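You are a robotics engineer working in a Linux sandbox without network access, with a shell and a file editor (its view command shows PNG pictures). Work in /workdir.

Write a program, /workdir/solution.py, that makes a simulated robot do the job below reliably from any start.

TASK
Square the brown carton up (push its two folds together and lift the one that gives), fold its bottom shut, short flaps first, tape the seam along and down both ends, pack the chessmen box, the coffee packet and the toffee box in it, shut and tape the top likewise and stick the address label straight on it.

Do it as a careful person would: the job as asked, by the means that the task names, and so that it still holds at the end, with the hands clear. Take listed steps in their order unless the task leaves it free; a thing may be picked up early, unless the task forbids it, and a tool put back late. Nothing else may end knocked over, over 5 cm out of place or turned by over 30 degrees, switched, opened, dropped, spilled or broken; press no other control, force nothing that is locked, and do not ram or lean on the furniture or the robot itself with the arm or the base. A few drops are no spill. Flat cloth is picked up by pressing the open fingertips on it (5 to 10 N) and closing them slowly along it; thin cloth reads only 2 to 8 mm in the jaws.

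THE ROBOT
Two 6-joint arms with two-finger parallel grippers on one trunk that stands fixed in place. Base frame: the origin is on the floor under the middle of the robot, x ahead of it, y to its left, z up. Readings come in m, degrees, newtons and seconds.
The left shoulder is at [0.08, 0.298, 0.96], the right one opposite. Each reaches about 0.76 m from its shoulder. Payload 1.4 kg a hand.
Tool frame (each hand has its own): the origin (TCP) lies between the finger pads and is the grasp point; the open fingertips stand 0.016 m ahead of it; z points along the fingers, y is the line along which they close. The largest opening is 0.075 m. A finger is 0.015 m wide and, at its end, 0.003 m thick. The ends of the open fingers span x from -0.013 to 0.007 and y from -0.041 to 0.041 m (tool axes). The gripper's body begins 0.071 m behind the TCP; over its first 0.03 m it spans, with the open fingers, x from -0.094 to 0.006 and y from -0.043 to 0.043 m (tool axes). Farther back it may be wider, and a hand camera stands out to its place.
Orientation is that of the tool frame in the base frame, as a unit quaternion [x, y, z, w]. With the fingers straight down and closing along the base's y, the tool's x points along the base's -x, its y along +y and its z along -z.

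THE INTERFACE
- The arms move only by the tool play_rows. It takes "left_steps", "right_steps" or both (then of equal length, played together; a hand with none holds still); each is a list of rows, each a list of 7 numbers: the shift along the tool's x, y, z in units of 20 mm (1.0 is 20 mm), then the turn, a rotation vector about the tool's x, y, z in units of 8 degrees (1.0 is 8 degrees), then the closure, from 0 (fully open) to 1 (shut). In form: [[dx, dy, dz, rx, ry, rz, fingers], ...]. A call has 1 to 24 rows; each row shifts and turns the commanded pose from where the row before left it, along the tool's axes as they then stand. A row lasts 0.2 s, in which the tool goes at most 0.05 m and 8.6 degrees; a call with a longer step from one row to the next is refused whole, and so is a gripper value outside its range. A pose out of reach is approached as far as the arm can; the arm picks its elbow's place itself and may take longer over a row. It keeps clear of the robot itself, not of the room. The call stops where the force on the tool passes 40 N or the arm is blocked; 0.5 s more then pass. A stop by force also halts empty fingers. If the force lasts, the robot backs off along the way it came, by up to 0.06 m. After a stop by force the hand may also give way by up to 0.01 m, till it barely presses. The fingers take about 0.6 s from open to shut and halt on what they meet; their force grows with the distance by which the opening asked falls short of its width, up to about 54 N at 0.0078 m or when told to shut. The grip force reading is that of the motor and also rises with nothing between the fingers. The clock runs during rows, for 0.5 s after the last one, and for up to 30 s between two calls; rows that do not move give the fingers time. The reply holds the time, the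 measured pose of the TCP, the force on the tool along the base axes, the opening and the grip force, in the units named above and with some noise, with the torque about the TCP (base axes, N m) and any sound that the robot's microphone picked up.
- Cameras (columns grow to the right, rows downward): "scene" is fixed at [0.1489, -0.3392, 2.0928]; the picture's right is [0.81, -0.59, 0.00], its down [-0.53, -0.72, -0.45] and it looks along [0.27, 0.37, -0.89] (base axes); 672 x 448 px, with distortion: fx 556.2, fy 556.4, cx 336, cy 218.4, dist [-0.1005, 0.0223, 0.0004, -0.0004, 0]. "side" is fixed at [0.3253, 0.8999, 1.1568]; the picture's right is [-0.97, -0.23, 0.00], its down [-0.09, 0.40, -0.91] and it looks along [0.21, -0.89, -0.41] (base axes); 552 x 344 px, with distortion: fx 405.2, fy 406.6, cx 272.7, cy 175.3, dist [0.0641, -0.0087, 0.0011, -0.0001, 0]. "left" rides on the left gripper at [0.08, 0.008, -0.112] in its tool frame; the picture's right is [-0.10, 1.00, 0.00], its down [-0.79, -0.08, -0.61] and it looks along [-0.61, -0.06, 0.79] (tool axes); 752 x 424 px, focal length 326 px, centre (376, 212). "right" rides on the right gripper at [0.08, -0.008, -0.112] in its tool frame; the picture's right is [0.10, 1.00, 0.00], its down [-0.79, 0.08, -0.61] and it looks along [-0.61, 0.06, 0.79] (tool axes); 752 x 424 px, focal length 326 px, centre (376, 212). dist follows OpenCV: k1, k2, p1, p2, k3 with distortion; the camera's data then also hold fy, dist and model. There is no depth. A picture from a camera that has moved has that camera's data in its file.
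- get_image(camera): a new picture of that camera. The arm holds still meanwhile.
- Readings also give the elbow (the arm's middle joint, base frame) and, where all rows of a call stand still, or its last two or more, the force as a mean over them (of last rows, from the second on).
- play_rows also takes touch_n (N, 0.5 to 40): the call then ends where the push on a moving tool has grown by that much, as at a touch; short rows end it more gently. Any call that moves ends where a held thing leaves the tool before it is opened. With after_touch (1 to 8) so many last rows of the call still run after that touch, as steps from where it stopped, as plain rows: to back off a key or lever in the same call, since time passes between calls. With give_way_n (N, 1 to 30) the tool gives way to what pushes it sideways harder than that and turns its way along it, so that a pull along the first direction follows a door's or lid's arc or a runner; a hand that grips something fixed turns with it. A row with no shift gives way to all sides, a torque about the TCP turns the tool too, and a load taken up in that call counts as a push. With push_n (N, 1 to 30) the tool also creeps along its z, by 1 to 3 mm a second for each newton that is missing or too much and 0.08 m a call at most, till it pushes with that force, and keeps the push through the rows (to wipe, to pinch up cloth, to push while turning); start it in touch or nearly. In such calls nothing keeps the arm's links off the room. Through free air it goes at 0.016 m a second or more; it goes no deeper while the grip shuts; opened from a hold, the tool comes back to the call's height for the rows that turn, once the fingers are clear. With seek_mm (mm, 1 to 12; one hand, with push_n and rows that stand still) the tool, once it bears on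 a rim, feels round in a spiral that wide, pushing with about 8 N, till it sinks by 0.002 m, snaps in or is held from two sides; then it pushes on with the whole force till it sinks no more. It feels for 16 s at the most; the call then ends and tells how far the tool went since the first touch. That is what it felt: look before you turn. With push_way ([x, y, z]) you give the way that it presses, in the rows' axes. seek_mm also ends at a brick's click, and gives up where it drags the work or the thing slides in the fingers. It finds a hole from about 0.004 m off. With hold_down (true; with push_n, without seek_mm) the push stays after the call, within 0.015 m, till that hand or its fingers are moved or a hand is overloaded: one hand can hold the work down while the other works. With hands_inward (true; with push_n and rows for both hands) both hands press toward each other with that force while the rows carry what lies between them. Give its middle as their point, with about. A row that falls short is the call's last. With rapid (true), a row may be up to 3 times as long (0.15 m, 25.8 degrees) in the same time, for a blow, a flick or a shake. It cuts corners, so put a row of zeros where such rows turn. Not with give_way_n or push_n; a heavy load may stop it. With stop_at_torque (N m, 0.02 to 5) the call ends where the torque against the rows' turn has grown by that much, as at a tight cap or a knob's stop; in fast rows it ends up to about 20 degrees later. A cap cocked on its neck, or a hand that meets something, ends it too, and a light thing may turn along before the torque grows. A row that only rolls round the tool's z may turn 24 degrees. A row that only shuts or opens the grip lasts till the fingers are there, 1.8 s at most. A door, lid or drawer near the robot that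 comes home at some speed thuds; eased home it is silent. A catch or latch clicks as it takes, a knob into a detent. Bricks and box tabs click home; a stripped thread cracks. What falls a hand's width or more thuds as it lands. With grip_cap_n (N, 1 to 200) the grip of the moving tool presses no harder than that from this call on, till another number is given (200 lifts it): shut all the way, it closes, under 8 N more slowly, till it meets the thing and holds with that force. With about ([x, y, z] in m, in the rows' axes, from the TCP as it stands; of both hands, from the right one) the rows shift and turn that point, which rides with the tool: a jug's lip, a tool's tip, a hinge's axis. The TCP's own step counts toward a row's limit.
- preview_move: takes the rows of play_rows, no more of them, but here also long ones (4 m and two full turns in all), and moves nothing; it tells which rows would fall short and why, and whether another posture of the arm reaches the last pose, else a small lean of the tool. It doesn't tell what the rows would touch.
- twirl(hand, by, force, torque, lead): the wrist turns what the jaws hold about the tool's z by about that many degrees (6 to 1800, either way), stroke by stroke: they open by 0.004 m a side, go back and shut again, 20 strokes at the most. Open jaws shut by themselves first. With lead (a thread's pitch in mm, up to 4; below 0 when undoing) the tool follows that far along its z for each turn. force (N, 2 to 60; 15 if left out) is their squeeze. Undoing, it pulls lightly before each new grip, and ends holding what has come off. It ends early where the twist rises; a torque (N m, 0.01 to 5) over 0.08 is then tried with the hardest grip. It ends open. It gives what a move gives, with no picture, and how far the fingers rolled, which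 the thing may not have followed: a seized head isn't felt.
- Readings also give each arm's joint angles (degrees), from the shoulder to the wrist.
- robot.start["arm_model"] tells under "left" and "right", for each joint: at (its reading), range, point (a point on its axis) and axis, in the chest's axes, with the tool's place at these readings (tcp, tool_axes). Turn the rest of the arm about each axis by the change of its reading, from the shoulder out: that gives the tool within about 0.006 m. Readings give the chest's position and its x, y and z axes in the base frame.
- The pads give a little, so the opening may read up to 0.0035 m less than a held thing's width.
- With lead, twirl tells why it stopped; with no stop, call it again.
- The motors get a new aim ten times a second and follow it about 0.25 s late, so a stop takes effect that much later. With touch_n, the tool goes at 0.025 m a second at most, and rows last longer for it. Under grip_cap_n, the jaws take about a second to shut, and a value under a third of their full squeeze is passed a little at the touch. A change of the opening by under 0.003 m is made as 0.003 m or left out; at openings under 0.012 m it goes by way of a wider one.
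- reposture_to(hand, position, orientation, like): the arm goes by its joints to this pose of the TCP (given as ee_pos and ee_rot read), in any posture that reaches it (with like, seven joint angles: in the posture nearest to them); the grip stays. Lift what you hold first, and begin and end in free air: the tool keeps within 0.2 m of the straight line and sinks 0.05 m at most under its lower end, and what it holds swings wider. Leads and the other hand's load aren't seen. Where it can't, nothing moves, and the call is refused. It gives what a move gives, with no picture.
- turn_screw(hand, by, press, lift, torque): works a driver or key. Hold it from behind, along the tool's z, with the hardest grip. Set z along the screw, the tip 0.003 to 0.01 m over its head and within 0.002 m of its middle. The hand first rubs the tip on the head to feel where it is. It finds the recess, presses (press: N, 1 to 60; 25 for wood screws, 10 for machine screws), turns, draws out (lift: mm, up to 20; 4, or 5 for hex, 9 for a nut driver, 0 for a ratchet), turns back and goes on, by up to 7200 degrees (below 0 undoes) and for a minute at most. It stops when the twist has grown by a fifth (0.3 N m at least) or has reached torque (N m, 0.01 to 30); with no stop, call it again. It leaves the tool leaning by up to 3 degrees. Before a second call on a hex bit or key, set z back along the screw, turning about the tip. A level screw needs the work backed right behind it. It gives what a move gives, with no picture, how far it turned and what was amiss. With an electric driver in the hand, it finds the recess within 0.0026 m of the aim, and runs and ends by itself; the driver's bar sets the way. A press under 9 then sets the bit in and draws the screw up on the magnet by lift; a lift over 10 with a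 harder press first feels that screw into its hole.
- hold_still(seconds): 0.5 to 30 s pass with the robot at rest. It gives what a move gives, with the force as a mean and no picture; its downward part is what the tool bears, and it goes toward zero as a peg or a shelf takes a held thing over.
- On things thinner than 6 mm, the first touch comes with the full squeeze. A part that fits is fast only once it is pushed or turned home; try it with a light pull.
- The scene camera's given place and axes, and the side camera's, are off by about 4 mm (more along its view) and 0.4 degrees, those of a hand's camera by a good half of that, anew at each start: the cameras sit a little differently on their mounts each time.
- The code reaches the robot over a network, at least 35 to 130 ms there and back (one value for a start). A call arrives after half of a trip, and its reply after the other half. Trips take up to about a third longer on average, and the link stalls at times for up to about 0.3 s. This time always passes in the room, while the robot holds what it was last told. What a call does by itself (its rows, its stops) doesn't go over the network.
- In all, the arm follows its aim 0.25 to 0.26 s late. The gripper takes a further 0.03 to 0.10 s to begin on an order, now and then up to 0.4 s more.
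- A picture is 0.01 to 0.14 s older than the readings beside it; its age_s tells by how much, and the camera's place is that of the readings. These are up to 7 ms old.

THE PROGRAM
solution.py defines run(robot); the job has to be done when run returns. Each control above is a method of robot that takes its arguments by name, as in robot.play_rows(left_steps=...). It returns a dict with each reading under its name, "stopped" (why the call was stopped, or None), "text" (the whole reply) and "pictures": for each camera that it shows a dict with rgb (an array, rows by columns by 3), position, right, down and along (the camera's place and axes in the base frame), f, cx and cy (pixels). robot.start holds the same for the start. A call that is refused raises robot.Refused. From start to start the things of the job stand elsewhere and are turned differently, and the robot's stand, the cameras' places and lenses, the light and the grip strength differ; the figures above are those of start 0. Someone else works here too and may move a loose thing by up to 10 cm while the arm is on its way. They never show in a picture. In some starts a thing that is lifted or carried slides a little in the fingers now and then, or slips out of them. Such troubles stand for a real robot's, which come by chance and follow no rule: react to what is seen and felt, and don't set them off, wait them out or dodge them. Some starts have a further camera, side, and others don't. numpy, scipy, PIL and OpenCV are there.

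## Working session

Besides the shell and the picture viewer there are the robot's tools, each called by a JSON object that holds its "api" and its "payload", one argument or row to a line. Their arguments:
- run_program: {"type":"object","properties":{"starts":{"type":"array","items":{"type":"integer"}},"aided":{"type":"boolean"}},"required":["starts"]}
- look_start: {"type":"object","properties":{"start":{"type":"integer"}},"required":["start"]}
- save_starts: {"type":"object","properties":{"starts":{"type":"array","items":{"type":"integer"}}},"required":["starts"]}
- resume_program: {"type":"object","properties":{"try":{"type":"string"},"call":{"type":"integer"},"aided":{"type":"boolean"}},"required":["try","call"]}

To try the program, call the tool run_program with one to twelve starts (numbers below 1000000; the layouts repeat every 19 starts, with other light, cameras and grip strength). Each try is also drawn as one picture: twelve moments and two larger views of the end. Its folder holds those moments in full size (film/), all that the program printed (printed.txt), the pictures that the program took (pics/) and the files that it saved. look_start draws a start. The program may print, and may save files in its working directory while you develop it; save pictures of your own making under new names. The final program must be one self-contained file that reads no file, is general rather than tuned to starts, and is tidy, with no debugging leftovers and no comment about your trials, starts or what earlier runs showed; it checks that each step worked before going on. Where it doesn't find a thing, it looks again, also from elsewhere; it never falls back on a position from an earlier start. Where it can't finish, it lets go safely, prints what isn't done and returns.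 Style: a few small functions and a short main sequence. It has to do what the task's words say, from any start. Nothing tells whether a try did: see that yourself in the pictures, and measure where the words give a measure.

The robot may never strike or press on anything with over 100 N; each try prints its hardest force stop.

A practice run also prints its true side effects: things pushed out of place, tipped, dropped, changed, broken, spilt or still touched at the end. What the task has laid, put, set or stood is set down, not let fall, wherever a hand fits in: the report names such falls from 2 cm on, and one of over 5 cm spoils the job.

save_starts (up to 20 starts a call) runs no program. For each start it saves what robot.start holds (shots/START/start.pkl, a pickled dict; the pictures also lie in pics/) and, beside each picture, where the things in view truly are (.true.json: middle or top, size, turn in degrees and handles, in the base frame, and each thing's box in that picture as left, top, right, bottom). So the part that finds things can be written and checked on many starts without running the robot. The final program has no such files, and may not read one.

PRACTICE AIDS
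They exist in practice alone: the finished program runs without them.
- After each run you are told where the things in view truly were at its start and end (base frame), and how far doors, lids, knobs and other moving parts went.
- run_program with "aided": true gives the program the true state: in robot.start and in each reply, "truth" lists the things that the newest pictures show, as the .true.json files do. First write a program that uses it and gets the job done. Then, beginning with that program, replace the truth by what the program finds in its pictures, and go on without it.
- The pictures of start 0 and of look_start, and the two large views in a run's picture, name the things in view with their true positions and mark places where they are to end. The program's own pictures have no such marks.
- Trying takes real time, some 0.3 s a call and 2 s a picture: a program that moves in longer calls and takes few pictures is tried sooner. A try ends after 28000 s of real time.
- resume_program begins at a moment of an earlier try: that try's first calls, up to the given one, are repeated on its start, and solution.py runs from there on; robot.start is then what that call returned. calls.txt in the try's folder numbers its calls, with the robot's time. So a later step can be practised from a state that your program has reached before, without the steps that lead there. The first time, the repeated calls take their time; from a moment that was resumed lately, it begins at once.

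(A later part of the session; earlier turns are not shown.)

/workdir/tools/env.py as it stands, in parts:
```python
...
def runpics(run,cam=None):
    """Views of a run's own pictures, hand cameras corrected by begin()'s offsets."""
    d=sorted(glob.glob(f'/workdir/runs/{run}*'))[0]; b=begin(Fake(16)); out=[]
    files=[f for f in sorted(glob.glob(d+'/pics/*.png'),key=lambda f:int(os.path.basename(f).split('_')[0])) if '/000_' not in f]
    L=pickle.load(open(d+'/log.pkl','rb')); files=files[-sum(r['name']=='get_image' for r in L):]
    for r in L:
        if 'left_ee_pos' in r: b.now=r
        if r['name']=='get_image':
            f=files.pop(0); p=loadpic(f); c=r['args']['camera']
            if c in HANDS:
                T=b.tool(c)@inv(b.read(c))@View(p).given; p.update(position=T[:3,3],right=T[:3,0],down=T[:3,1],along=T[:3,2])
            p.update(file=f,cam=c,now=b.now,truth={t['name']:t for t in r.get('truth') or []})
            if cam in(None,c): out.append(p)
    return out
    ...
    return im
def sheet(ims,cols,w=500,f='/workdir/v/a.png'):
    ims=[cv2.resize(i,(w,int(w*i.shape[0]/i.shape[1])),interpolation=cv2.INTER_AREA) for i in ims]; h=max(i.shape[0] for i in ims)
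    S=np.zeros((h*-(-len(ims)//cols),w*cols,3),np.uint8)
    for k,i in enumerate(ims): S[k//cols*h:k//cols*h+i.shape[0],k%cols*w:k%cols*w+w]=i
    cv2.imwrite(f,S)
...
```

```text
truly, at the start (base frame, m): brown carton middle [0.431, 0.234, 0.742], turned -87.0 degrees; chessmen box middle [0.481, -0.118, 0.761], turned -4.0 degrees; brown carton inside top [0.387, 0.231, 0.818], turned -87.0 degrees; coffee packet middle [0.539, -0.246, 0.76], turned -29.0 degrees; toffee box middle [0.281, -0.108, 0.757], turned 12.0 degrees; address label middle [0.356, -0.275, 0.815], turned -88.0 degrees; brown carton front bottom flap middle [0.342, 0.229, 0.742], turned to 0.0 degrees (shut 90.0, open 0.0); brown carton left bottom flap middle [0.344, 0.264, 0.748], turned to 0.0 degrees (shut 90.0, open 0.0); brown carton left wall middle [0.429, 0.269, 0.748], turned to 2.0 degrees (shut 90.0, open 0.0); brown carton back bottom flap middle [0.35, 0.079, 0.751], turned to 0.0 degrees (shut 90.0, open 0.0); brown carton right bottom flap middle [0.356, 0.044, 0.744], turned to -0.0 degrees (shut 90.0, open 0.0); brown carton back wall middle [0.439, 0.084, 0.751], turned to 178.0 degrees (shut 90.0, open 0.0); label feeder middle [0.382, -0.274, 0.777], turned -88.0 degrees; brown carton right wall middle [0.441, 0.049, 0.744], turned to 2.0 degrees (shut 90.0, open 0.0); brown carton left top flap middle [0.514, 0.273, 0.748], turned to 0.0 degrees (shut 90.0, open 0.0); brown carton front top flap middle [0.52, 0.238, 0.742], turned to 0.0 degrees (shut 90.0, open 0.0)
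truly, at the end (base frame, m): brown carton middle [0.465, 0.083, 0.792], turned -132.0 degrees; address label middle [0.422, 0.114, 0.845], turned -42.0 degrees; brown carton back top flap middle [0.378, 0.159, 0.843], turned to 90.3 degrees (shut 90.0, open 0.0); brown carton left top flap middle [0.457, 0.188, 0.839], turned to 91.0 degrees (shut 90.0, open 0.0); brown carton back wall middle [0.35, 0.185, 0.792], turned to 91.0 degrees (shut 90.0, open 0.0); label feeder middle [0.382, -0.274, 0.777], turned -88.0 degrees; brown carton left wall middle [0.482, 0.217, 0.792], turned to 89.0 degrees (shut 90.0, open 0.0); red tape gun middle [0.4, 0.495, 0.769], turned 16.0 degrees; brown carton front top flap middle [0.437, 0.109, 0.843], turned to 90.3 degrees (shut 90.0, open 0.0); brown carton right top flap middle [0.357, 0.08, 0.839], turned to 90.0 degrees (shut 90.0, open 0.0); brown carton back bottom flap middle [0.378, 0.159, 0.742], turned to 90.0 degrees (shut 90.0, open 0.0); brown carton right wall middle [0.332, 0.051, 0.792], turned to 89.0 degrees (shut 90.0, open 0.0)
truly, parts that move: brown carton front bottom flap turns from 90 (shut) to 0 (open) degrees: 0 at the start, -0.6 to 90.6 on the way, 90.2 at the end; brown carton left bottom flap turns from 90 (shut) to 0 (open) degrees: 0 at the start, 0 to 148.9 on the way, 89.7 at the end; brown carton left wall turns from 90 (shut) to 0 (open) degrees: 2 at the start, 2 to 135 on the way, 89 at the end; brown carton back bottom flap turns from 90 (shut) to 0 (open) degrees: 0 at the start, -11 to 90.3 on the way, 90 at the end; brown carton right bottom flap turns from 90 (shut) to 0 (open) degrees: -0 at the start, -0 to 97 on the way, 89.7 at the end; brown carton back wall turns from 90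 (shut) to 0 (open) degrees: 178 at the start, 45 to 178 on the way, 91 at the end; brown carton right wall turns from 90 (shut) to 0 (open) degrees: 2 at the start, 2 to 135 on the way, 89 at the end; brown carton left top flap turns from 90 (shut) to 0 (open) degrees: 0 at the start, 0 to 150.5 on the way, 91 at the end
Trouble: the coffee packet has moved

start 156: the program ran to its end; ended at 1353 s after 844 calls; force stops 0; side effects: none; picture: runs/109_start156/film.png
truly, at the start (base frame, m): brown carton middle [0.325, 0.24, 0.742], turned -90.0 degrees; chessmen box middle [0.47, -0.14, 0.761], turned 0.0 degrees; brown carton inside top [0.28, 0.24, 0.818], turned -90.0 degrees; coffee packet middle [0.452, -0.257, 0.76], turned 89.0 degrees; toffee box middle [0.553, -0.035, 0.757], turned 98.0 degrees; address label middle [0.255, -0.205, 0.815], turned -90.0 degrees; label feeder middle [0.281, -0.205, 0.777], turned -90.0 degrees; brown carton left wall middle [0.325, 0.275, 0.748], turned to 2.0 degrees (shut 90.0, open 0.0); brown carton left top flap middle [0.41, 0.275, 0.748], turned to 0.0 degrees (shut 90.0, open 0.0); brown carton front top flap middle [0.414, 0.24, 0.742], turned to 0.0 degrees (shut 90.0, open 0.0); brown carton left bottom flap middle [0.24, 0.275, 0.748], turned to 0.0 degrees (shut 90.0, open 0.0); brown carton front bottom flap middle [0.236, 0.24, 0.742], turned to 0.0 degrees (shut 90.0, open 0.0); brown carton back wall middle [0.325, 0.09, 0.751], turned to 178.0 degrees (shut 90.0, open 0.0); brown carton back top flap middle [0.414, 0.09, 0.751], turned to 0.0 degrees (shut 90.0, open 0.0); brown carton right wall middle [0.325, 0.055, 0.744], turned to 2.0 degrees (shut 90.0, open 0.0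); brown carton back bottom flap middle [0.236, 0.09, 0.751], turned to 0.0 degrees (shut 90.0, open 0.0)
truly, at the end (base frame, m): brown carton middle [0.472, 0.071, 0.792], turned -132.0 degrees; address label middle [0.431, 0.102, 0.845], turned -42.0 degrees; brown carton back top flap middle [0.382, 0.143, 0.843], turned to 90.3 degrees (shut 90.0, open 0.0); label feeder middle [0.309, -0.197, 0.777], turned -75.0 degrees; brown carton left top flap middle [0.463, 0.174, 0.839], turned to 90.6 degrees (shut 90.0, open 0.0); brown carton back wall middle [0.353, 0.169, 0.792], turned to 92.5 degrees (shut 90.0, open 0.0); red tape gun middle [0.403, 0.491, 0.769], turned 10.0 degrees; brown carton left wall middle [0.487, 0.203, 0.792], turned to 87.5 degrees (shut 90.0, open 0.0); brown carton front top flap middle [0.443, 0.096, 0.843], turned to 90.3 degrees (shut 90.0, open 0.0); brown carton right top flap middle [0.362, 0.066, 0.839], turned to 90.0 degrees (shut 90.0, open 0.0); brown carton right wall middle [0.338, 0.037, 0.792], turned to 87.5 degrees (shut 90.0, open 0.0)
truly, parts that move: brown carton left wall turns from 90 (shut) to 0 (open) degrees: 2 at the start, 2 to 135 on the way, 87.5 at the end; brown carton left top flap turns from 90 (shut) to 0 (open) degrees: 0 at the start, 0 to 149.9 on the way, 90.6 at the end; brown carton front top flap turns from 90 (shut) to 0 (open) degrees: 0 at the start, -10.4 to 90.3 on the way, 90.3 at the end; brown carton left bottom flap turns from 90 (shut) to 0 (open) degrees: 0 at the start, 0 to 146.4 on the way, 89.7 at the end; brown carton front bottom flap turns from 90 (shut) to 0 (open) degrees: 0 at the start, -0.3 to 90.3 on the way, 90 at the end; brown carton back wall turns from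 90 (shut) to 0 (open) degrees: 178 at the start, 45 to 178 on the way, 92.5 at the end; brown carton back top flap turns from 90 (shut) to 0 (open) degrees: 0 at the start, -4 to 90.5 on the way, 90.3 at the end; brown carton right wall turns from 90 (shut) to 0 (open) degrees: 2 at the start, 2 to 135 on the way, 87.5 at the end
Trouble: stopped in row 5 (right hand): the held thing left the tool; the commanded pose is now the measured one
Trouble: the coffee packet has moved
Trouble: stopped in row 4 (left hand): the held thing left the tool; the commanded pose is now the measured one
Trouble: stopped in row 2 (right hand): the held thing left the tool; the commanded pose is now the measured one

start 157: the program ran to its end; ended at 1341 s after 775 calls; force stops 0; side effects: none; picture: runs/109_start157/film.png
truly, at the start (base frame, m): brown carton middle [0.331, 0.289, 0.742], turned -113.0 degrees; chessmen box middle [0.564, -0.133, 0.761], turned 157.0 degrees; brown carton inside top [0.29, 0.306, 0.818], turned -113.0 degrees; coffee packet middle [0.321, -0.343, 0.76], turned -177.0 degrees; toffee box middle [0.531, -0.004, 0.757], turned -156.0 degrees; address label middle [0.313, -0.091, 0.815], turned -98.0 degrees; brown carton back wall middle [0.272, 0.151, 0.751], turned to 178.0 degrees (shut 90.0, open 0.0); brown carton back bottom flap middle [0.191, 0.185, 0.751], turned to 0.0 degrees (shut 90.0, open 0.0); brown carton back top flap middle [0.354, 0.116, 0.751], turned to 0.0 degrees (shut 90.0, open 0.0); brown carton left wall middle [0.344, 0.321, 0.748], turned to 2.0 degrees (shut 90.0, open 0.0); brown carton front bottom flap middle [0.249, 0.323, 0.742], turned to 0.0 degrees (shut 90.0, open 0.0); brown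 carton front top flap middle [0.413, 0.254, 0.742], turned to 0.0 degrees (shut 90.0, open 0.0); brown carton left bottom flap middle [0.266, 0.354, 0.748], turned to 0.0 degrees (shut 90.0, open 0.0); brown carton left top flap middle [0.423, 0.288, 0.748], turned to 0.0 degrees (shut 90.0, open 0.0); label feeder middle [0.339, -0.094, 0.777], turned -98.0 degrees; leaflet middle [0.65, 0.276, 0.873], turned -89.0 degrees
truly, at the end (base frame, m): brown carton middle [0.464, 0.088, 0.792], turned -133.0 degrees; address label middle [0.426, 0.12, 0.845], turned -43.0 degrees; brown carton back top flap middle [0.378, 0.165, 0.843], turned to 90.3 degrees (shut 90.0, open 0.0); brown carton back wall middle [0.35, 0.191, 0.792], turned to 90.7 degrees (shut 90.0, open 0.0); brown carton left top flap middle [0.458, 0.193, 0.838], turned to 91.7 degrees (shut 90.0, open 0.0); brown carton left wall middle [0.483, 0.222, 0.792], turned to 89.3 degrees (shut 90.0, open 0.0); red tape gun middle [0.367, 0.519, 0.769], turned 4.0 degrees; label feeder middle [0.356, -0.094, 0.777], turned -89.0 degrees; brown carton front top flap middle [0.436, 0.114, 0.843], turned to 90.3 degrees (shut 90.0, open 0.0); brown carton right top flap middle [0.357, 0.086, 0.839], turned to 90.0 degrees (shut 90.0, open 0.0); brown carton back bottom flap middle [0.378, 0.165, 0.742], turned to 90.0 degrees (shut 90.0, open 0.0); brown carton right wall middle [0.331, 0.057, 0.792], turned to 89.3 degrees (shut 90.0, open 0.0); leaflet middle [0.654, 0.276, 0.873], turned -88.0 degrees
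truly, parts that move: brown carton back wall turns from 90 (shut) to 0 (open) degrees: 178 at the start, 45 to 178 on the way, 90.7 at the end; brown carton back bottom flap turns from 90 (shut) to 0 (open) degrees: 0 at the start, -11.5 to 90.3 on the way, 90 at the end; brown carton back top flap turns from 90 (shut) to 0 (open) degrees: 0 at the start, -5.8 to 90.4 on the way, 90.3 at the end; brown carton left wall turns from 90 (shut) to 0 (open) degrees: 2 at the start, 2 to 135 on the way, 89.3 at the end; brown carton front bottom flap turns from 90 (shut) to 0 (open) degrees: 0 at the start, -0.5 to 90.5 on the way, 90.2 at the end; brown carton front top flap turns from 90 (shut) to 0 (open) degrees: 0 at the start, -10.5 to 90.3 on the way, 90.3 at the end; brown carton left bottom flap turns from 90 (shut) to 0 (open) degrees: 0 at the start, 0 to 151.6 on the way, 89.7 at the end; brown carton left top flap turns from 90 (shut) to 0 (open) degrees: 0 at the start, 0 to 151.7 on the way, 91.7 at the end
Trouble: the long flap catches on a short one

start 158: the program ran to its end; ended at 1106 s after 633 calls; force stops 0; side effects: none; picture: runs/109_start158/film.png
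truly, at the start (base frame, m): brown carton middle [0.425, 0.29, 0.742], turned -90.0 degrees; chessmen box middle [0.52, -0.074, 0.761], turned -93.0 degrees; brown carton inside top [0.38, 0.29, 0.818], turned -90.0 degrees; coffee packet middle [0.557, -0.246, 0.76], turned 148.0 degrees; toffee box middle [0.608, 0.238, 0.757], turned 69.0 degrees; address label middle [0.355, -0.155, 0.815], turned -90.0 degrees; brown carton front bottom flap middle [0.336, 0.29, 0.742], turned to 0.0 degrees (shut 90.0, open 0.0); brown carton left bottom flap middle [0.34, 0.325, 0.748], turned to 0.0 degrees (shut 90.0, open 0.0); brown carton back bottom flap middle [0.336, 0.14, 0.751], turned to 0.0 degrees (shut 90.0, open 0.0); brown carton left wall middle [0.425, 0.325, 0.748], turned to 2.0 degrees (shut 90.0, open 0.0); brown carton back wall middle [0.425, 0.14, 0.751], turned to 178.0 degrees (shut 90.0, open 0.0); brown carton right wall middle [0.425, 0.105, 0.744], turned to 2.0 degrees (shut 90.0, open 0.0); brown carton left top flap middle [0.51, 0.325, 0.748], turned to 0.0 degrees (shut 90.0, open 0.0); brown carton front top flap middle [0.514, 0.29, 0.742], turned to 0.0 degrees (shut 90.0, open 0.0); label feeder middle [0.381, -0.155, 0.777], turned -90.0 degrees; brown carton back top flap middle [0.514, 0.14, 0.751], turned to 0.0 degrees (shut 90.0, open 0.0)
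truly, at the end (base frame, m): brown carton middle [0.473, 0.064, 0.792], turned -132.0 degrees; address label middle [0.433, 0.091, 0.845], turned -43.0 degrees; brown carton back top flap middle [0.383, 0.137, 0.843], turned to 90.3 degrees (shut 90.0, open 0.0); brown carton left top flap middle [0.463, 0.168, 0.839], turned to 90.0 degrees (shut 90.0, open 0.0); brown carton back wall middle [0.354, 0.163, 0.792], turned to 92.1 degrees (shut 90.0, open 0.0); label feeder middle [0.381, -0.155, 0.777], turned -90.0 degrees; brown carton left wall middle [0.488, 0.197, 0.792], turned to 87.9 degrees (shut 90.0, open 0.0); brown carton front top flap middle [0.444, 0.09, 0.843], turned to 90.3 degrees (shut 90.0, open 0.0); brown carton right top flap middle [0.364, 0.059, 0.839], turned to 90.0 degrees (shut 90.0, open 0.0); brown carton back bottom flap middle [0.383, 0.137, 0.742], turned to 90.0 degrees (shut 90.0, open 0.0); brown carton right wall middle [0.339, 0.03, 0.792], turned to 87.9 degrees (shut 90.0, open 0.0); red tape gun middle [0.503, 0.542, 0.769], turned 10.0 degrees
truly, parts that move: brown carton front bottom flap turns from 90 (shut) to 0 (open) degrees: 0 at the start, -1.3 to 90.3 on the way, 90 at the end; brown carton left bottom flap turns from 90 (shut) to 0 (open) degrees: 0 at the start, 0 to 144.4 on the way, 89.7 at the end; brown carton back bottom flap turns from 90 (shut) to 0 (open) degrees: 0 at the start, -11.3 to 90.3 on the way, 90 at the end; brown carton left wall turns from 90 (shut) to 0 (open) degrees: 2 at the start, 2 to 135 on the way, 87.9 at the end; brown carton back wall turns from 90 (shut) to 0 (open) degrees: 178 at the start, 45 to 178 on the way, 92.1 at the end; brown carton right wall turns from 90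 (shut) to 0 (open) degrees: 2 at the start, 2 to 135 on the way, 87.9 at the end; brown carton left top flap turns from 90 (shut) to 0 (open) degrees: 0 at the start, 0 to 149.2 on the way, 90 at the end; brown carton front top flap turns from 90 (shut) to 0 (open) degrees: 0 at the start, -10.9 to 90.3 on the way, 90.3 at the end

start 159: the program ran to its end; ended at 1199 s after 708 calls; force stops 0; side effects: none; picture: runs/109_start159/film.png
truly, at the start (base frame, m): brown carton middle [0.311, 0.161, 0.742], turned -43.0 degrees; chessmen box middle [0.506, -0.302, 0.761], turned -9.0 degrees; brown carton inside top [0.28, 0.129, 0.818], turned -43.0 degrees; coffee packet middle [0.605, -0.117, 0.76], turned -26.0 degrees; toffee box middle [0.466, -0.136, 0.757], turned -14.0 degrees; address label middle [0.257, -0.204, 0.815], turned -85.0 degrees; label feeder middle [0.283, -0.202, 0.777], turned -85.0 degrees; brown carton front bottom flap middle [0.25, 0.096, 0.742], turned to 0.0 degrees (shut 90.0, open 0.0); brown carton left wall middle [0.285, 0.185, 0.748], turned to 2.0 degrees (shut 90.0, open 0.0); brown carton left bottom flap middle [0.227, 0.123, 0.748], turned to 0.0 degrees (shut 90.0, open 0.0); brown carton back wall middle [0.42, 0.058, 0.751], turned to 178.0 degrees (shut 90.0, open 0.0); brown carton back bottom flap middle [0.359, -0.006, 0.751], turned to 0.0 degrees (shut 90.0, open 0.0); brown carton front top flap middle [0.372, 0.226, 0.742], turned to 0.0 degrees (shut 90.0, open 0.0); brown carton left top flap middle [0.343, 0.247, 0.748], turned to 0.0 degrees (shut 90.0, open 0.0); brown carton right bottom flap middle [0.387, -0.028, 0.744], turned to -0.0 degrees (shut 90.0, open 0.0);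 brown carton back top flap middle [0.481, 0.123, 0.751], turned to 0.0 degrees (shut 90.0, open 0.0)
truly, at the end (base frame, m): brown carton middle [0.453, 0.059, 0.792], turned -133.0 degrees; address label middle [0.415, 0.091, 0.845], turned -42.0 degrees; brown carton back top flap middle [0.364, 0.132, 0.843], turned to 90.3 degrees (shut 90.0, open 0.0); label feeder middle [0.309, -0.192, 0.777], turned -72.0 degrees; brown carton left top flap middle [0.446, 0.162, 0.837], turned to 92.8 degrees (shut 90.0, open 0.0); brown carton back wall middle [0.336, 0.158, 0.792], turned to 92.6 degrees (shut 90.0, open 0.0); brown carton left wall middle [0.47, 0.191, 0.792], turned to 87.4 degrees (shut 90.0, open 0.0); red tape gun middle [0.399, 0.515, 0.769], turned 28.0 degrees; brown carton front top flap middle [0.425, 0.085, 0.843], turned to 90.3 degrees (shut 90.0, open 0.0); brown carton right top flap middle [0.344, 0.055, 0.839], turned to 90.0 degrees (shut 90.0, open 0.0); brown carton right wall middle [0.319, 0.026, 0.792], turned to 87.4 degrees (shut 90.0, open 0.0)
truly, parts that move: brown carton front bottom flap turns from 90 (shut) to 0 (open) degrees: 0 at the start, -0.6 to 90.5 on the way, 90 at the end; brown carton left wall turns from 90 (shut) to 0 (open) degrees: 2 at the start, 2 to 135 on the way, 87.4 at the end; brown carton left bottom flap turns from 90 (shut) to 0 (open) degrees: 0 at the start, -0.5 to 157 on the way, 89.7 at the end; brown carton back wall turns from 90 (shut) to 0 (open) degrees: 178 at the start, 45 to 178 on the way, 92.6 at the end; brown carton back bottom flap turns from 90 (shut) to 0 (open) degrees: 0 at the start, -11.8 to 90.3 on the way, 90 at the end; brown carton front top flap turns from 90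 (shut) to 0 (open) degrees: 0 at the start, -10.6 to 90.4 on the way, 90.3 at the end; brown carton left top flap turns from 90 (shut) to 0 (open) degrees: 0 at the start, 0 to 153.5 on the way, 92.8 at the end; brown carton right bottom flap turns from 90 (shut) to 0 (open) degrees: -0 at the start, -0 to 97.8 on the way, 89.7 at the end

start 160: the program ran to its end; ended at 1177 s after 709 calls; force stops 0; side effects: none; picture: runs/109_start160/film.png
truly, at the start (base frame, m): brown carton middle [0.545, 0.235, 0.742], turned -107.0 degrees; chessmen box middle [0.688, -0.228, 0.761], turned 63.0 degrees; brown carton inside top [0.502, 0.248, 0.818], turned -107.0 degrees; coffee packet middle [0.536, -0.287, 0.76], turned -176.0 degrees; toffee box middle [0.671, 0.064, 0.757], turned 94.0 degrees; address label middle [0.444, -0.13, 0.815], turned -82.0 degrees; brown carton back bottom flap middle [0.415, 0.118, 0.751], turned to 0.0 degrees (shut 90.0, open 0.0); brown carton right bottom flap middle [0.408, 0.083, 0.744], turned to -0.0 degrees (shut 90.0, open 0.0); brown carton front bottom flap middle [0.46, 0.261, 0.742], turned to 0.0 degrees (shut 90.0, open 0.0); brown carton back wall middle [0.5, 0.092, 0.751], turned to 178.0 degrees (shut 90.0, open 0.0); brown carton left bottom flap middle [0.474, 0.294, 0.748], turned to 0.0 degrees (shut 90.0, open 0.0); brown carton right wall middle [0.489, 0.058, 0.744], turned to 2.0 degrees (shut 90.0, open 0.0); brown carton left wall middle [0.555, 0.268, 0.748], turned to 2.0 degrees (shut 90.0, open 0.0); brown carton back top flap middle [0.585, 0.065, 0.751], turned to 0.0 degrees (shut 90.0, open 0.0); brown carton front top flap middle [0.629, 0.208, 0.742], turned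 to 0.0 degrees (shut 90.0, open 0.0); brown carton left top flap middle [0.636, 0.243, 0.748], turned to 0.0 degrees (shut 90.0, open 0.0)
truly, at the end (base frame, m): brown carton middle [0.467, 0.062, 0.792], turned -134.0 degrees; address label middle [0.424, 0.091, 0.845], turned -44.0 degrees; brown carton back top flap middle [0.379, 0.137, 0.843], turned to 90.3 degrees (shut 90.0, open 0.0); brown carton back wall middle [0.351, 0.163, 0.792], turned to 92.6 degrees (shut 90.0, open 0.0); brown carton left top flap middle [0.461, 0.165, 0.838], turned to 91.5 degrees (shut 90.0, open 0.0); brown carton left wall middle [0.486, 0.194, 0.792], turned to 87.4 degrees (shut 90.0, open 0.0); brown carton front top flap middle [0.439, 0.088, 0.843], turned to 90.3 degrees (shut 90.0, open 0.0); red tape gun middle [0.475, 0.48, 0.769], turned 8.0 degrees; brown carton right top flap middle [0.357, 0.06, 0.839], turned to 90.0 degrees (shut 90.0, open 0.0); label feeder middle [0.47, -0.126, 0.777], turned -82.0 degrees; brown carton back bottom flap middle [0.379, 0.137, 0.742], turned to 90.0 degrees (shut 90.0, open 0.0); brown carton right wall middle [0.332, 0.031, 0.792], turned to 87.4 degrees (shut 90.0, open 0.0)
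truly, parts that move: brown carton back bottom flap turns from 90 (shut) to 0 (open) degrees: 0 at the start, -11 to 90.3 on the way, 90 at the end; brown carton right bottom flap turns from 90 (shut) to 0 (open) degrees: -0 at the start, -0 to 95.8 on the way, 89.7 at the end; brown carton front bottom flap turns from 90 (shut) to 0 (open) degrees: 0 at the start, -0.5 to 90.4 on the way, 90 at the end; brown carton back wall turns from 90 (shut) to 0 (open) degrees: 178 at the start, 45 to 178 on the way, 92.6 at the end; brown carton left bottom flap turns from 90 (shut) to 0 (open) degrees: 0 at the start, 0 to 154.8 on the way, 89.7 at the end; brown carton right wall turns from 90 (shut) to 0 (open) degrees: 2 at the start, 2 to 135 on the way, 87.4 at the end; brown carton left wall turns from 90 (shut) to 0 (open) degrees: 2 at the start, 2 to 135 on the way, 87.4 at the end; brown carton back top flap turns from 90 (shut) to 0 (open) degrees: 0 at the start, -1.2 to 90.5 on the way, 90.3 at the end
Trouble: the fingertips miss the folds

start 161: the program ran to its end; ended at 1120 s after 679 calls; force stops 0; side effects: none; picture: runs/109_start161/film.png
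truly, at the start (base frame, m): brown carton middle [0.375, 0.19, 0.742], turned -90.0 degrees; chessmen box middle [0.55, -0.141, 0.761], turned 102.0 degrees; brown carton inside top [0.33, 0.19, 0.818], turned -90.0 degrees; coffee packet middle [0.464, -0.29, 0.76], turned -82.0 degrees; toffee box middle [0.575, 0.021, 0.757], turned -106.0 degrees; address label middle [0.305, -0.255, 0.815], turned -90.0 degrees; brown carton left wall middle [0.375, 0.225, 0.748], turned to 2.0 degrees (shut 90.0, open 0.0); brown carton left bottom flap middle [0.29, 0.225, 0.748], turned to 0.0 degrees (shut 90.0, open 0.0); brown carton front bottom flap middle [0.286, 0.19, 0.742], turned to 0.0 degrees (shut 90.0, open 0.0); brown carton left top flap middle [0.46, 0.225, 0.748], turned to 0.0 degrees (shut 90.0, open 0.0); brown carton front top flap middle [0.464, 0.19, 0.742], turned to 0.0 degrees (shut 90.0, open 0.0); brown carton back wall middle [0.375, 0.04, 0.751], turned to 178.0 degrees (shut 90.0, open 0.0); brown carton back bottom flap middle [0.286, 0.04, 0.751], turned to 0.0 degrees (shut 90.0, open 0.0); label feeder middle [0.331, -0.255, 0.777], turned -90.0 degrees; brown carton back top flap middle [0.464, 0.04, 0.751], turned to 0.0 degrees (shut 90.0, open 0.0); brown carton right wall middle [0.375, 0.005, 0.744], turned to 2.0 degrees (shut 90.0, open 0.0)
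truly, at the end (base frame, m): brown carton middle [0.475, 0.063, 0.792], turned -133.0 degrees; address label middle [0.431, 0.094, 0.845], turned -40.0 degrees; brown carton back top flap middle [0.389, 0.14, 0.843], turned to 90.3 degrees (shut 90.0, open 0.0); brown carton back wall middle [0.361, 0.167, 0.792], turned to 91.0 degrees (shut 90.0, open 0.0); brown carton left top flap middle [0.468, 0.168, 0.839], turned to 90.8 degrees (shut 90.0, open 0.0); label feeder middle [0.338, -0.253, 0.777], turned -87.0 degrees; red tape gun middle [0.45, 0.434, 0.769], turned 10.0 degrees; brown carton left wall middle [0.494, 0.197, 0.792], turned to 89.0 degrees (shut 90.0, open 0.0); brown carton front top flap middle [0.447, 0.089, 0.843], turned to 90.3 degrees (shut 90.0, open 0.0); brown carton right top flap middle [0.367, 0.062, 0.839], turned to 90.0 degrees (shut 90.0, open 0.0); brown carton right wall middle [0.341, 0.033, 0.792], turned to 89.0 degrees (shut 90.0, open 0.0)
truly, parts that move: brown carton left wall turns from 90 (shut) to 0 (open) degrees: 2 at the start, 2 to 135 on the way, 89 at the end; brown carton left bottom flap turns from 90 (shut) to 0 (open) degrees: 0 at the start, 0 to 148.8 on the way, 89.7 at the end; brown carton front bottom flap turns from 90 (shut) to 0 (open) degrees: 0 at the start, 0 to 90.5 on the way, 90 at the end; brown carton left top flap turns from 90 (shut) to 0 (open) degrees: 0 at the start, 0 to 150.3 on the way, 90.8 at the end; brown carton front top flap turns from 90 (shut) to 0 (open) degrees: 0 at the start, -10.3 to 90.3 on the way, 90.3 at the end; brown carton back wall turns from 90 (shut) to 0 (open) degrees: 178 at the start, 45 to 178 on the way, 91 at the end; brown carton back bottom flap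 turns from 90 (shut) to 0 (open) degrees: 0 at the start, -11.3 to 90.3 on the way, 90 at the end; brown carton back top flap turns from 90 (shut) to 0 (open) degrees: 0 at the start, -4.1 to 90.4 on the way, 90.3 at the end

start 162: the program ran to its end; ended at 1118 s after 659 calls; force stops 0; side effects: none; picture: runs/109_start162/film.png
truly, at the start (base frame, m): brown carton middle [0.387, 0.3, 0.742], turned -86.0 degrees; chessmen box middle [0.609, 0.174, 0.761], turned -97.0 degrees; brown carton inside top [0.342, 0.297, 0.818], turned -86.0 degrees; coffee packet middle [0.342, -0.224, 0.76], turned 165.0 degrees; toffee box middle [0.606, -0.026, 0.757], turned -44.0 degrees; address label middle [0.446, -0.039, 0.815], turned -87.0 degrees; brown carton left wall middle [0.384, 0.335, 0.748], turned to 2.0 degrees (shut 90.0, open 0.0); brown carton left bottom flap middle [0.3, 0.329, 0.748], turned to 0.0 degrees (shut 90.0, open 0.0); brown carton front bottom flap middle [0.298, 0.294, 0.742], turned to 0.0 degrees (shut 90.0, open 0.0); brown carton left top flap middle [0.469, 0.342, 0.748], turned to 0.0 degrees (shut 90.0, open 0.0); brown carton front top flap middle [0.475, 0.307, 0.742], turned to 0.0 degrees (shut 90.0, open 0.0); brown carton back wall middle [0.398, 0.151, 0.751], turned to 178.0 degrees (shut 90.0, open 0.0); brown carton back bottom flap middle [0.31, 0.144, 0.751], turned to 0.0 degrees (shut 90.0, open 0.0); brown carton back top flap middle [0.487, 0.158, 0.751], turned to 0.0 degrees (shut 90.0, open 0.0); red tape gun middle [0.544, 0.538, 0.769], turned -5.0 degrees; label feeder middle [0.471, -0.037, 0.777], turned -87.0 degrees
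truly, at the end (base frame, m): brown carton middle [0.462, 0.107, 0.792], turned -136.0 degrees; address label middle [0.422, 0.137, 0.845], turned -47.0 degrees; brown carton back top flap middle [0.377, 0.185, 0.843], turned to 90.3 degrees (shut 90.0, open 0.0); brown carton back wall middle [0.351, 0.213, 0.792], turned to 92.5 degrees (shut 90.0, open 0.0); brown carton left top flap middle [0.46, 0.21, 0.838], turned to 91.2 degrees (shut 90.0, open 0.0); brown carton front top flap middle [0.436, 0.134, 0.843], turned to 90.3 degrees (shut 90.0, open 0.0); brown carton right top flap middle [0.352, 0.11, 0.839], turned to 90.0 degrees (shut 90.0, open 0.0); brown carton left wall middle [0.487, 0.238, 0.792], turned to 87.5 degrees (shut 90.0, open 0.0); brown carton right wall middle [0.326, 0.082, 0.792], turned to 87.5 degrees (shut 90.0, open 0.0); label feeder middle [0.472, -0.037, 0.777], turned -87.0 degrees; red tape gun middle [0.544, 0.539, 0.769], turned -6.0 degrees
truly, parts that move: brown carton left wall turns from 90 (shut) to 0 (open) degrees: 2 at the start, 2 to 135 on the way, 87.5 at the end; brown carton left bottom flap turns from 90 (shut) to 0 (open) degrees: 0 at the start, 0 to 146.3 on the way, 89.7 at the end; brown carton front bottom flap turns from 90 (shut) to 0 (open) degrees: 0 at the start, -1.4 to 90.3 on the way, 90.2 at the end; brown carton left top flap turns from 90 (shut) to 0 (open) degrees: 0 at the start, 0 to 150.9 on the way, 91.2 at the end; brown carton front top flap turns from 90 (shut) to 0 (open) degrees: 0 at the start, -10.6 to 90.3 on the way, 90.3 at the end; brown carton back wall turns from 90 (shut) to 0 (open) degrees: 178 at the start, 45 to 178 on the way, 92.5 at the end; brown carton back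 bottom flap turns from 90 (shut) to 0 (open) degrees: 0 at the start, -11 to 90.3 on the way, 90 at the end; brown carton back top flap turns from 90 (shut) to 0 (open) degrees: 0 at the start, -2.8 to 90.4 on the way, 90.3 at the end

start 163: the program ran to its end; ended at 1345 s after 812 calls; force stops 0; side effects: none; picture: runs/109_start163/film.png
truly, at the start (base frame, m): brown carton middle [0.525, 0.29, 0.742], turned -90.0 degrees; chessmen box middle [0.776, -0.11, 0.761], turned -76.0 degrees; brown carton inside top [0.48, 0.29, 0.818], turned -90.0 degrees; coffee packet middle [0.633, -0.195, 0.76], turned -89.0 degrees; toffee box middle [0.748, 0.07, 0.757], turned -9.0 degrees; address label middle [0.455, -0.155, 0.815], turned -90.0 degrees; brown carton front bottom flap middle [0.436, 0.29, 0.742], turned to 0.0 degrees (shut 90.0, open 0.0); brown carton left bottom flap middle [0.44, 0.325, 0.748], turned to 0.0 degrees (shut 90.0, open 0.0); brown carton back bottom flap middle [0.436, 0.14, 0.751], turned to 0.0 degrees (shut 90.0, open 0.0); brown carton left wall middle [0.525, 0.325, 0.748], turned to 2.0 degrees (shut 90.0, open 0.0); brown carton right bottom flap middle [0.44, 0.105, 0.744], turned to -0.0 degrees (shut 90.0, open 0.0); brown carton back wall middle [0.525, 0.14, 0.751], turned to 178.0 degrees (shut 90.0, open 0.0); brown carton right wall middle [0.525, 0.105, 0.744], turned to 2.0 degrees (shut 90.0, open 0.0); brown carton left top flap middle [0.61, 0.325, 0.748], turned to 0.0 degrees (shut 90.0, open 0.0); brown carton front top flap middle [0.614, 0.29, 0.742], turned to 0.0 degrees (shut 90.0, open 0.0); brown carton back top flap middle [0.614, 0.14, 0.751], turned to 0.0 degrees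 (shut 90.0, open 0.0)
truly, at the end (base frame, m): brown carton middle [0.504, 0.058, 0.792], turned -137.0 degrees; address label middle [0.467, 0.089, 0.845], turned -48.0 degrees; brown carton back top flap middle [0.421, 0.138, 0.843], turned to 90.3 degrees (shut 90.0, open 0.0); brown carton back wall middle [0.395, 0.166, 0.792], turned to 92.6 degrees (shut 90.0, open 0.0); brown carton left top flap middle [0.505, 0.161, 0.837], turned to 92.7 degrees (shut 90.0, open 0.0); label feeder middle [0.481, -0.155, 0.777], turned -90.0 degrees; brown carton right top flap middle [0.395, 0.063, 0.839], turned to 90.0 degrees (shut 90.0, open 0.0); brown carton left wall middle [0.532, 0.188, 0.792], turned to 87.4 degrees (shut 90.0, open 0.0); brown carton front top flap middle [0.478, 0.086, 0.843], turned to 90.3 degrees (shut 90.0, open 0.0); brown carton right wall middle [0.368, 0.036, 0.792], turned to 87.4 degrees (shut 90.0, open 0.0)
truly, parts that move: brown carton front bottom flap turns from 90 (shut) to 0 (open) degrees: 0 at the start, -0.4 to 90.4 on the way, 90.2 at the end; brown carton left bottom flap turns from 90 (shut) to 0 (open) degrees: 0 at the start, 0 to 149.1 on the way, 89.7 at the end; brown carton back bottom flap turns from 90 (shut) to 0 (open) degrees: 0 at the start, -12 to 90.3 on the way, 90 at the end; brown carton left wall turns from 90 (shut) to 0 (open) degrees: 2 at the start, 2 to 135 on the way, 87.4 at the end; brown carton right bottom flap turns from 90 (shut) to 0 (open) degrees: -0 at the start, -0 to 99.1 on the way, 89.7 at the end; brown carton back wall turns from 90 (shut) to 0 (open) degrees: 178 at the start, 45 to 178 on the way, 92.6 at the end; brown carton right wall turns from 90 (shut) to 0 (open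) degrees: 2 at the start, 2 to 135 on the way, 87.4 at the end; brown carton left top flap turns from 90 (shut) to 0 (open) degrees: 0 at the start, 0 to 153.4 on the way, 92.7 at the end
```

```bash
cd /workdir && ls runs/109_start152 runs/109_start152/film && python3 -c "
from PIL import Image
import glob
for f in sorted(glob.glob('runs/109_start152/film/*'))+['runs/109_start152/film.png']: print(f, Image.open(f).size)
"; ls runs/109_start152/pics | tail -8; cat tools/ends.py | head -30
```

```text
runs/109_start152:
calls.txt
film
film.png
pics
printed.txt
solution.py

runs/109_start152/film:
00_0s.png
01_90s.png
02_244s.png
03_502s.png
04_585s.png
05_668s.png
06_741s.png
07_787s.png
08_894s.png
09_983s.png
10_1045s.png
11_1065s.png
runs/109_start152/film/00_0s.png (640, 400)
runs/109_start152/film/01_90s.png (640, 400)
runs/109_start152/film/02_244s.png (640, 400)
runs/109_start152/film/03_502s.png (640, 400)
runs/109_start152/film/04_585s.png (640, 400)
runs/109_start152/film/05_668s.png (640, 400)
runs/109_start152/film/06_741s.png (640, 400)
runs/109_start152/film/07_787s.png (640, 400)
runs/109_start152/film/08_894s.png (640, 400)
runs/109_start152/film/09_983s.png (640, 400)
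runs/109_start152/film/10_1045s.png (640, 400)
runs/109_start152/film/11_1065s.png (640, 400)
runs/109_start152/film.png (1280, 1000)
659_scene.json
659_scene.png
660_right.json
660_right.png
661_left.json
661_left.png
662_side.json
662_side.png
"""ends.py RUNPREFIX STEP [camera,camera]: the carton as seen at the start of a step, in all starts of a run."""
exec(open('/workdir/tools/env.py').read())
import re
ims=[]; cams=(sys.argv[3] if len(sys.argv)>3 else 'left,right').split(',')
for d in sorted(glob.glob(f'/workdir/runs/{sys.argv[1]}*')):
    m=re.search(rf'== {sys.argv[2]} .*\n.*see #(\d+)',open(d+'/printed.txt').read())
    if m:
        b,room,V,T=moment(os.path.basename(d),int(m[1]))
        ims+=[cv2.putText(crop(v,room.things['carton'].pose[:3,3],0.16,250),f'{d.split("start")[1]} {v.camera}',(3,12),0,0.45,(0,255,255),1) for c in cams for v in V if v.camera==c]
sheet(ims,6,250)
```

View /workdir/runs/109_start156/film.png

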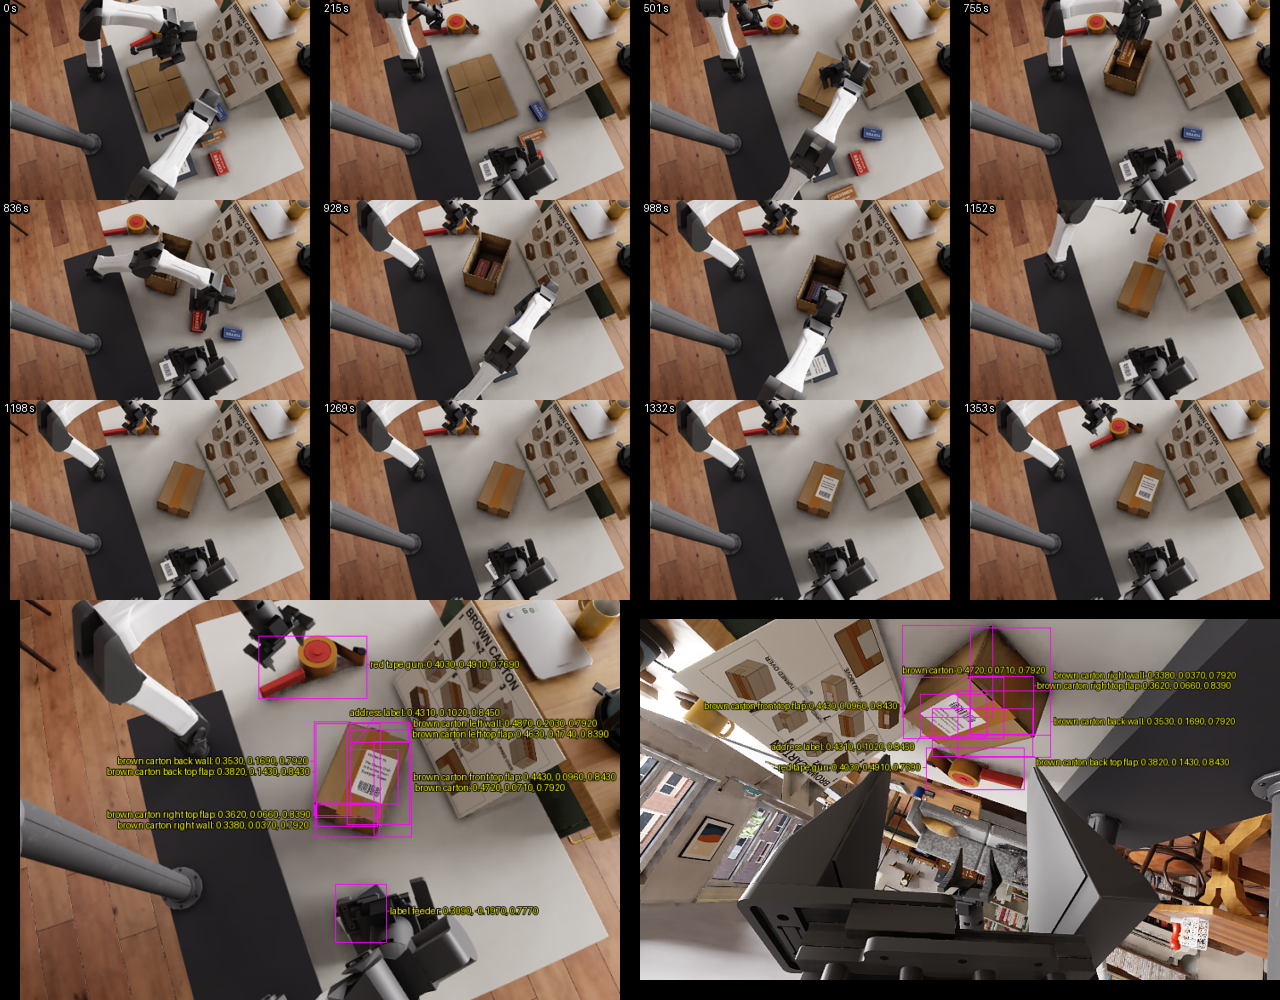

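```bash
cd /workdir && cat > tools/last.py <<'EOF'
"""last.py RUNPREFIX cams [size]: crops of the carton in each try's last pictures."""
import sys,glob,json,os,cv2,numpy as np
cams=sys.argv[2].split(','); S=int(sys.argv[3]) if len(sys.argv)>3 else 250; ims=[]
for d in sorted(glob.glob(f'/workdir/runs/{sys.argv[1]}*')):
    for c in cams:
        fs=sorted(glob.glob(f'{d}/pics/*_{c}.png'),key=lambda f:int(os.path.basename(f).split('_')[0]))
        if not fs: ims.append(np.zeros((S,S,3),np.uint8)); continue
        f=fs[-1]; j=json.load(open(f[:-3]+'json')); im=cv2.imread(f)
        R=np.array([j[k] for k in('right','down','along')]); p=R@(np.array((0.415,0.125,0.80))-j['position'])
        u=p[:2]/p[2]*j['f']+(j['cx'],j['cy']); r=0.18/p[2]*j['f']; k=S/2/r
        M=np.array([[k,0,S/2-k*u[0]],[0,k,S/2-k*u[1]]]); o=cv2.warpAffine(im,M,(S,S),flags=cv2.INTER_CUBIC)
        if c in('left','right'): o=o[::-1,::-1].copy()
        ims.append(cv2.putText(o,f'{d.split("start")[1]} {c}',(3,12),0,0.45,(0,255,255),1))
n=6; ims+=[0*ims[0]]*(-len(ims)%n)
cv2.imwrite('/workdir/v/a.png',np.vstack([np.hstack(ims[i:i+n]) for i in range(0,len(ims),n)]))
EOF
python3 tools/last.py 109 scene,side,left 230
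```

```text
(no output)
```

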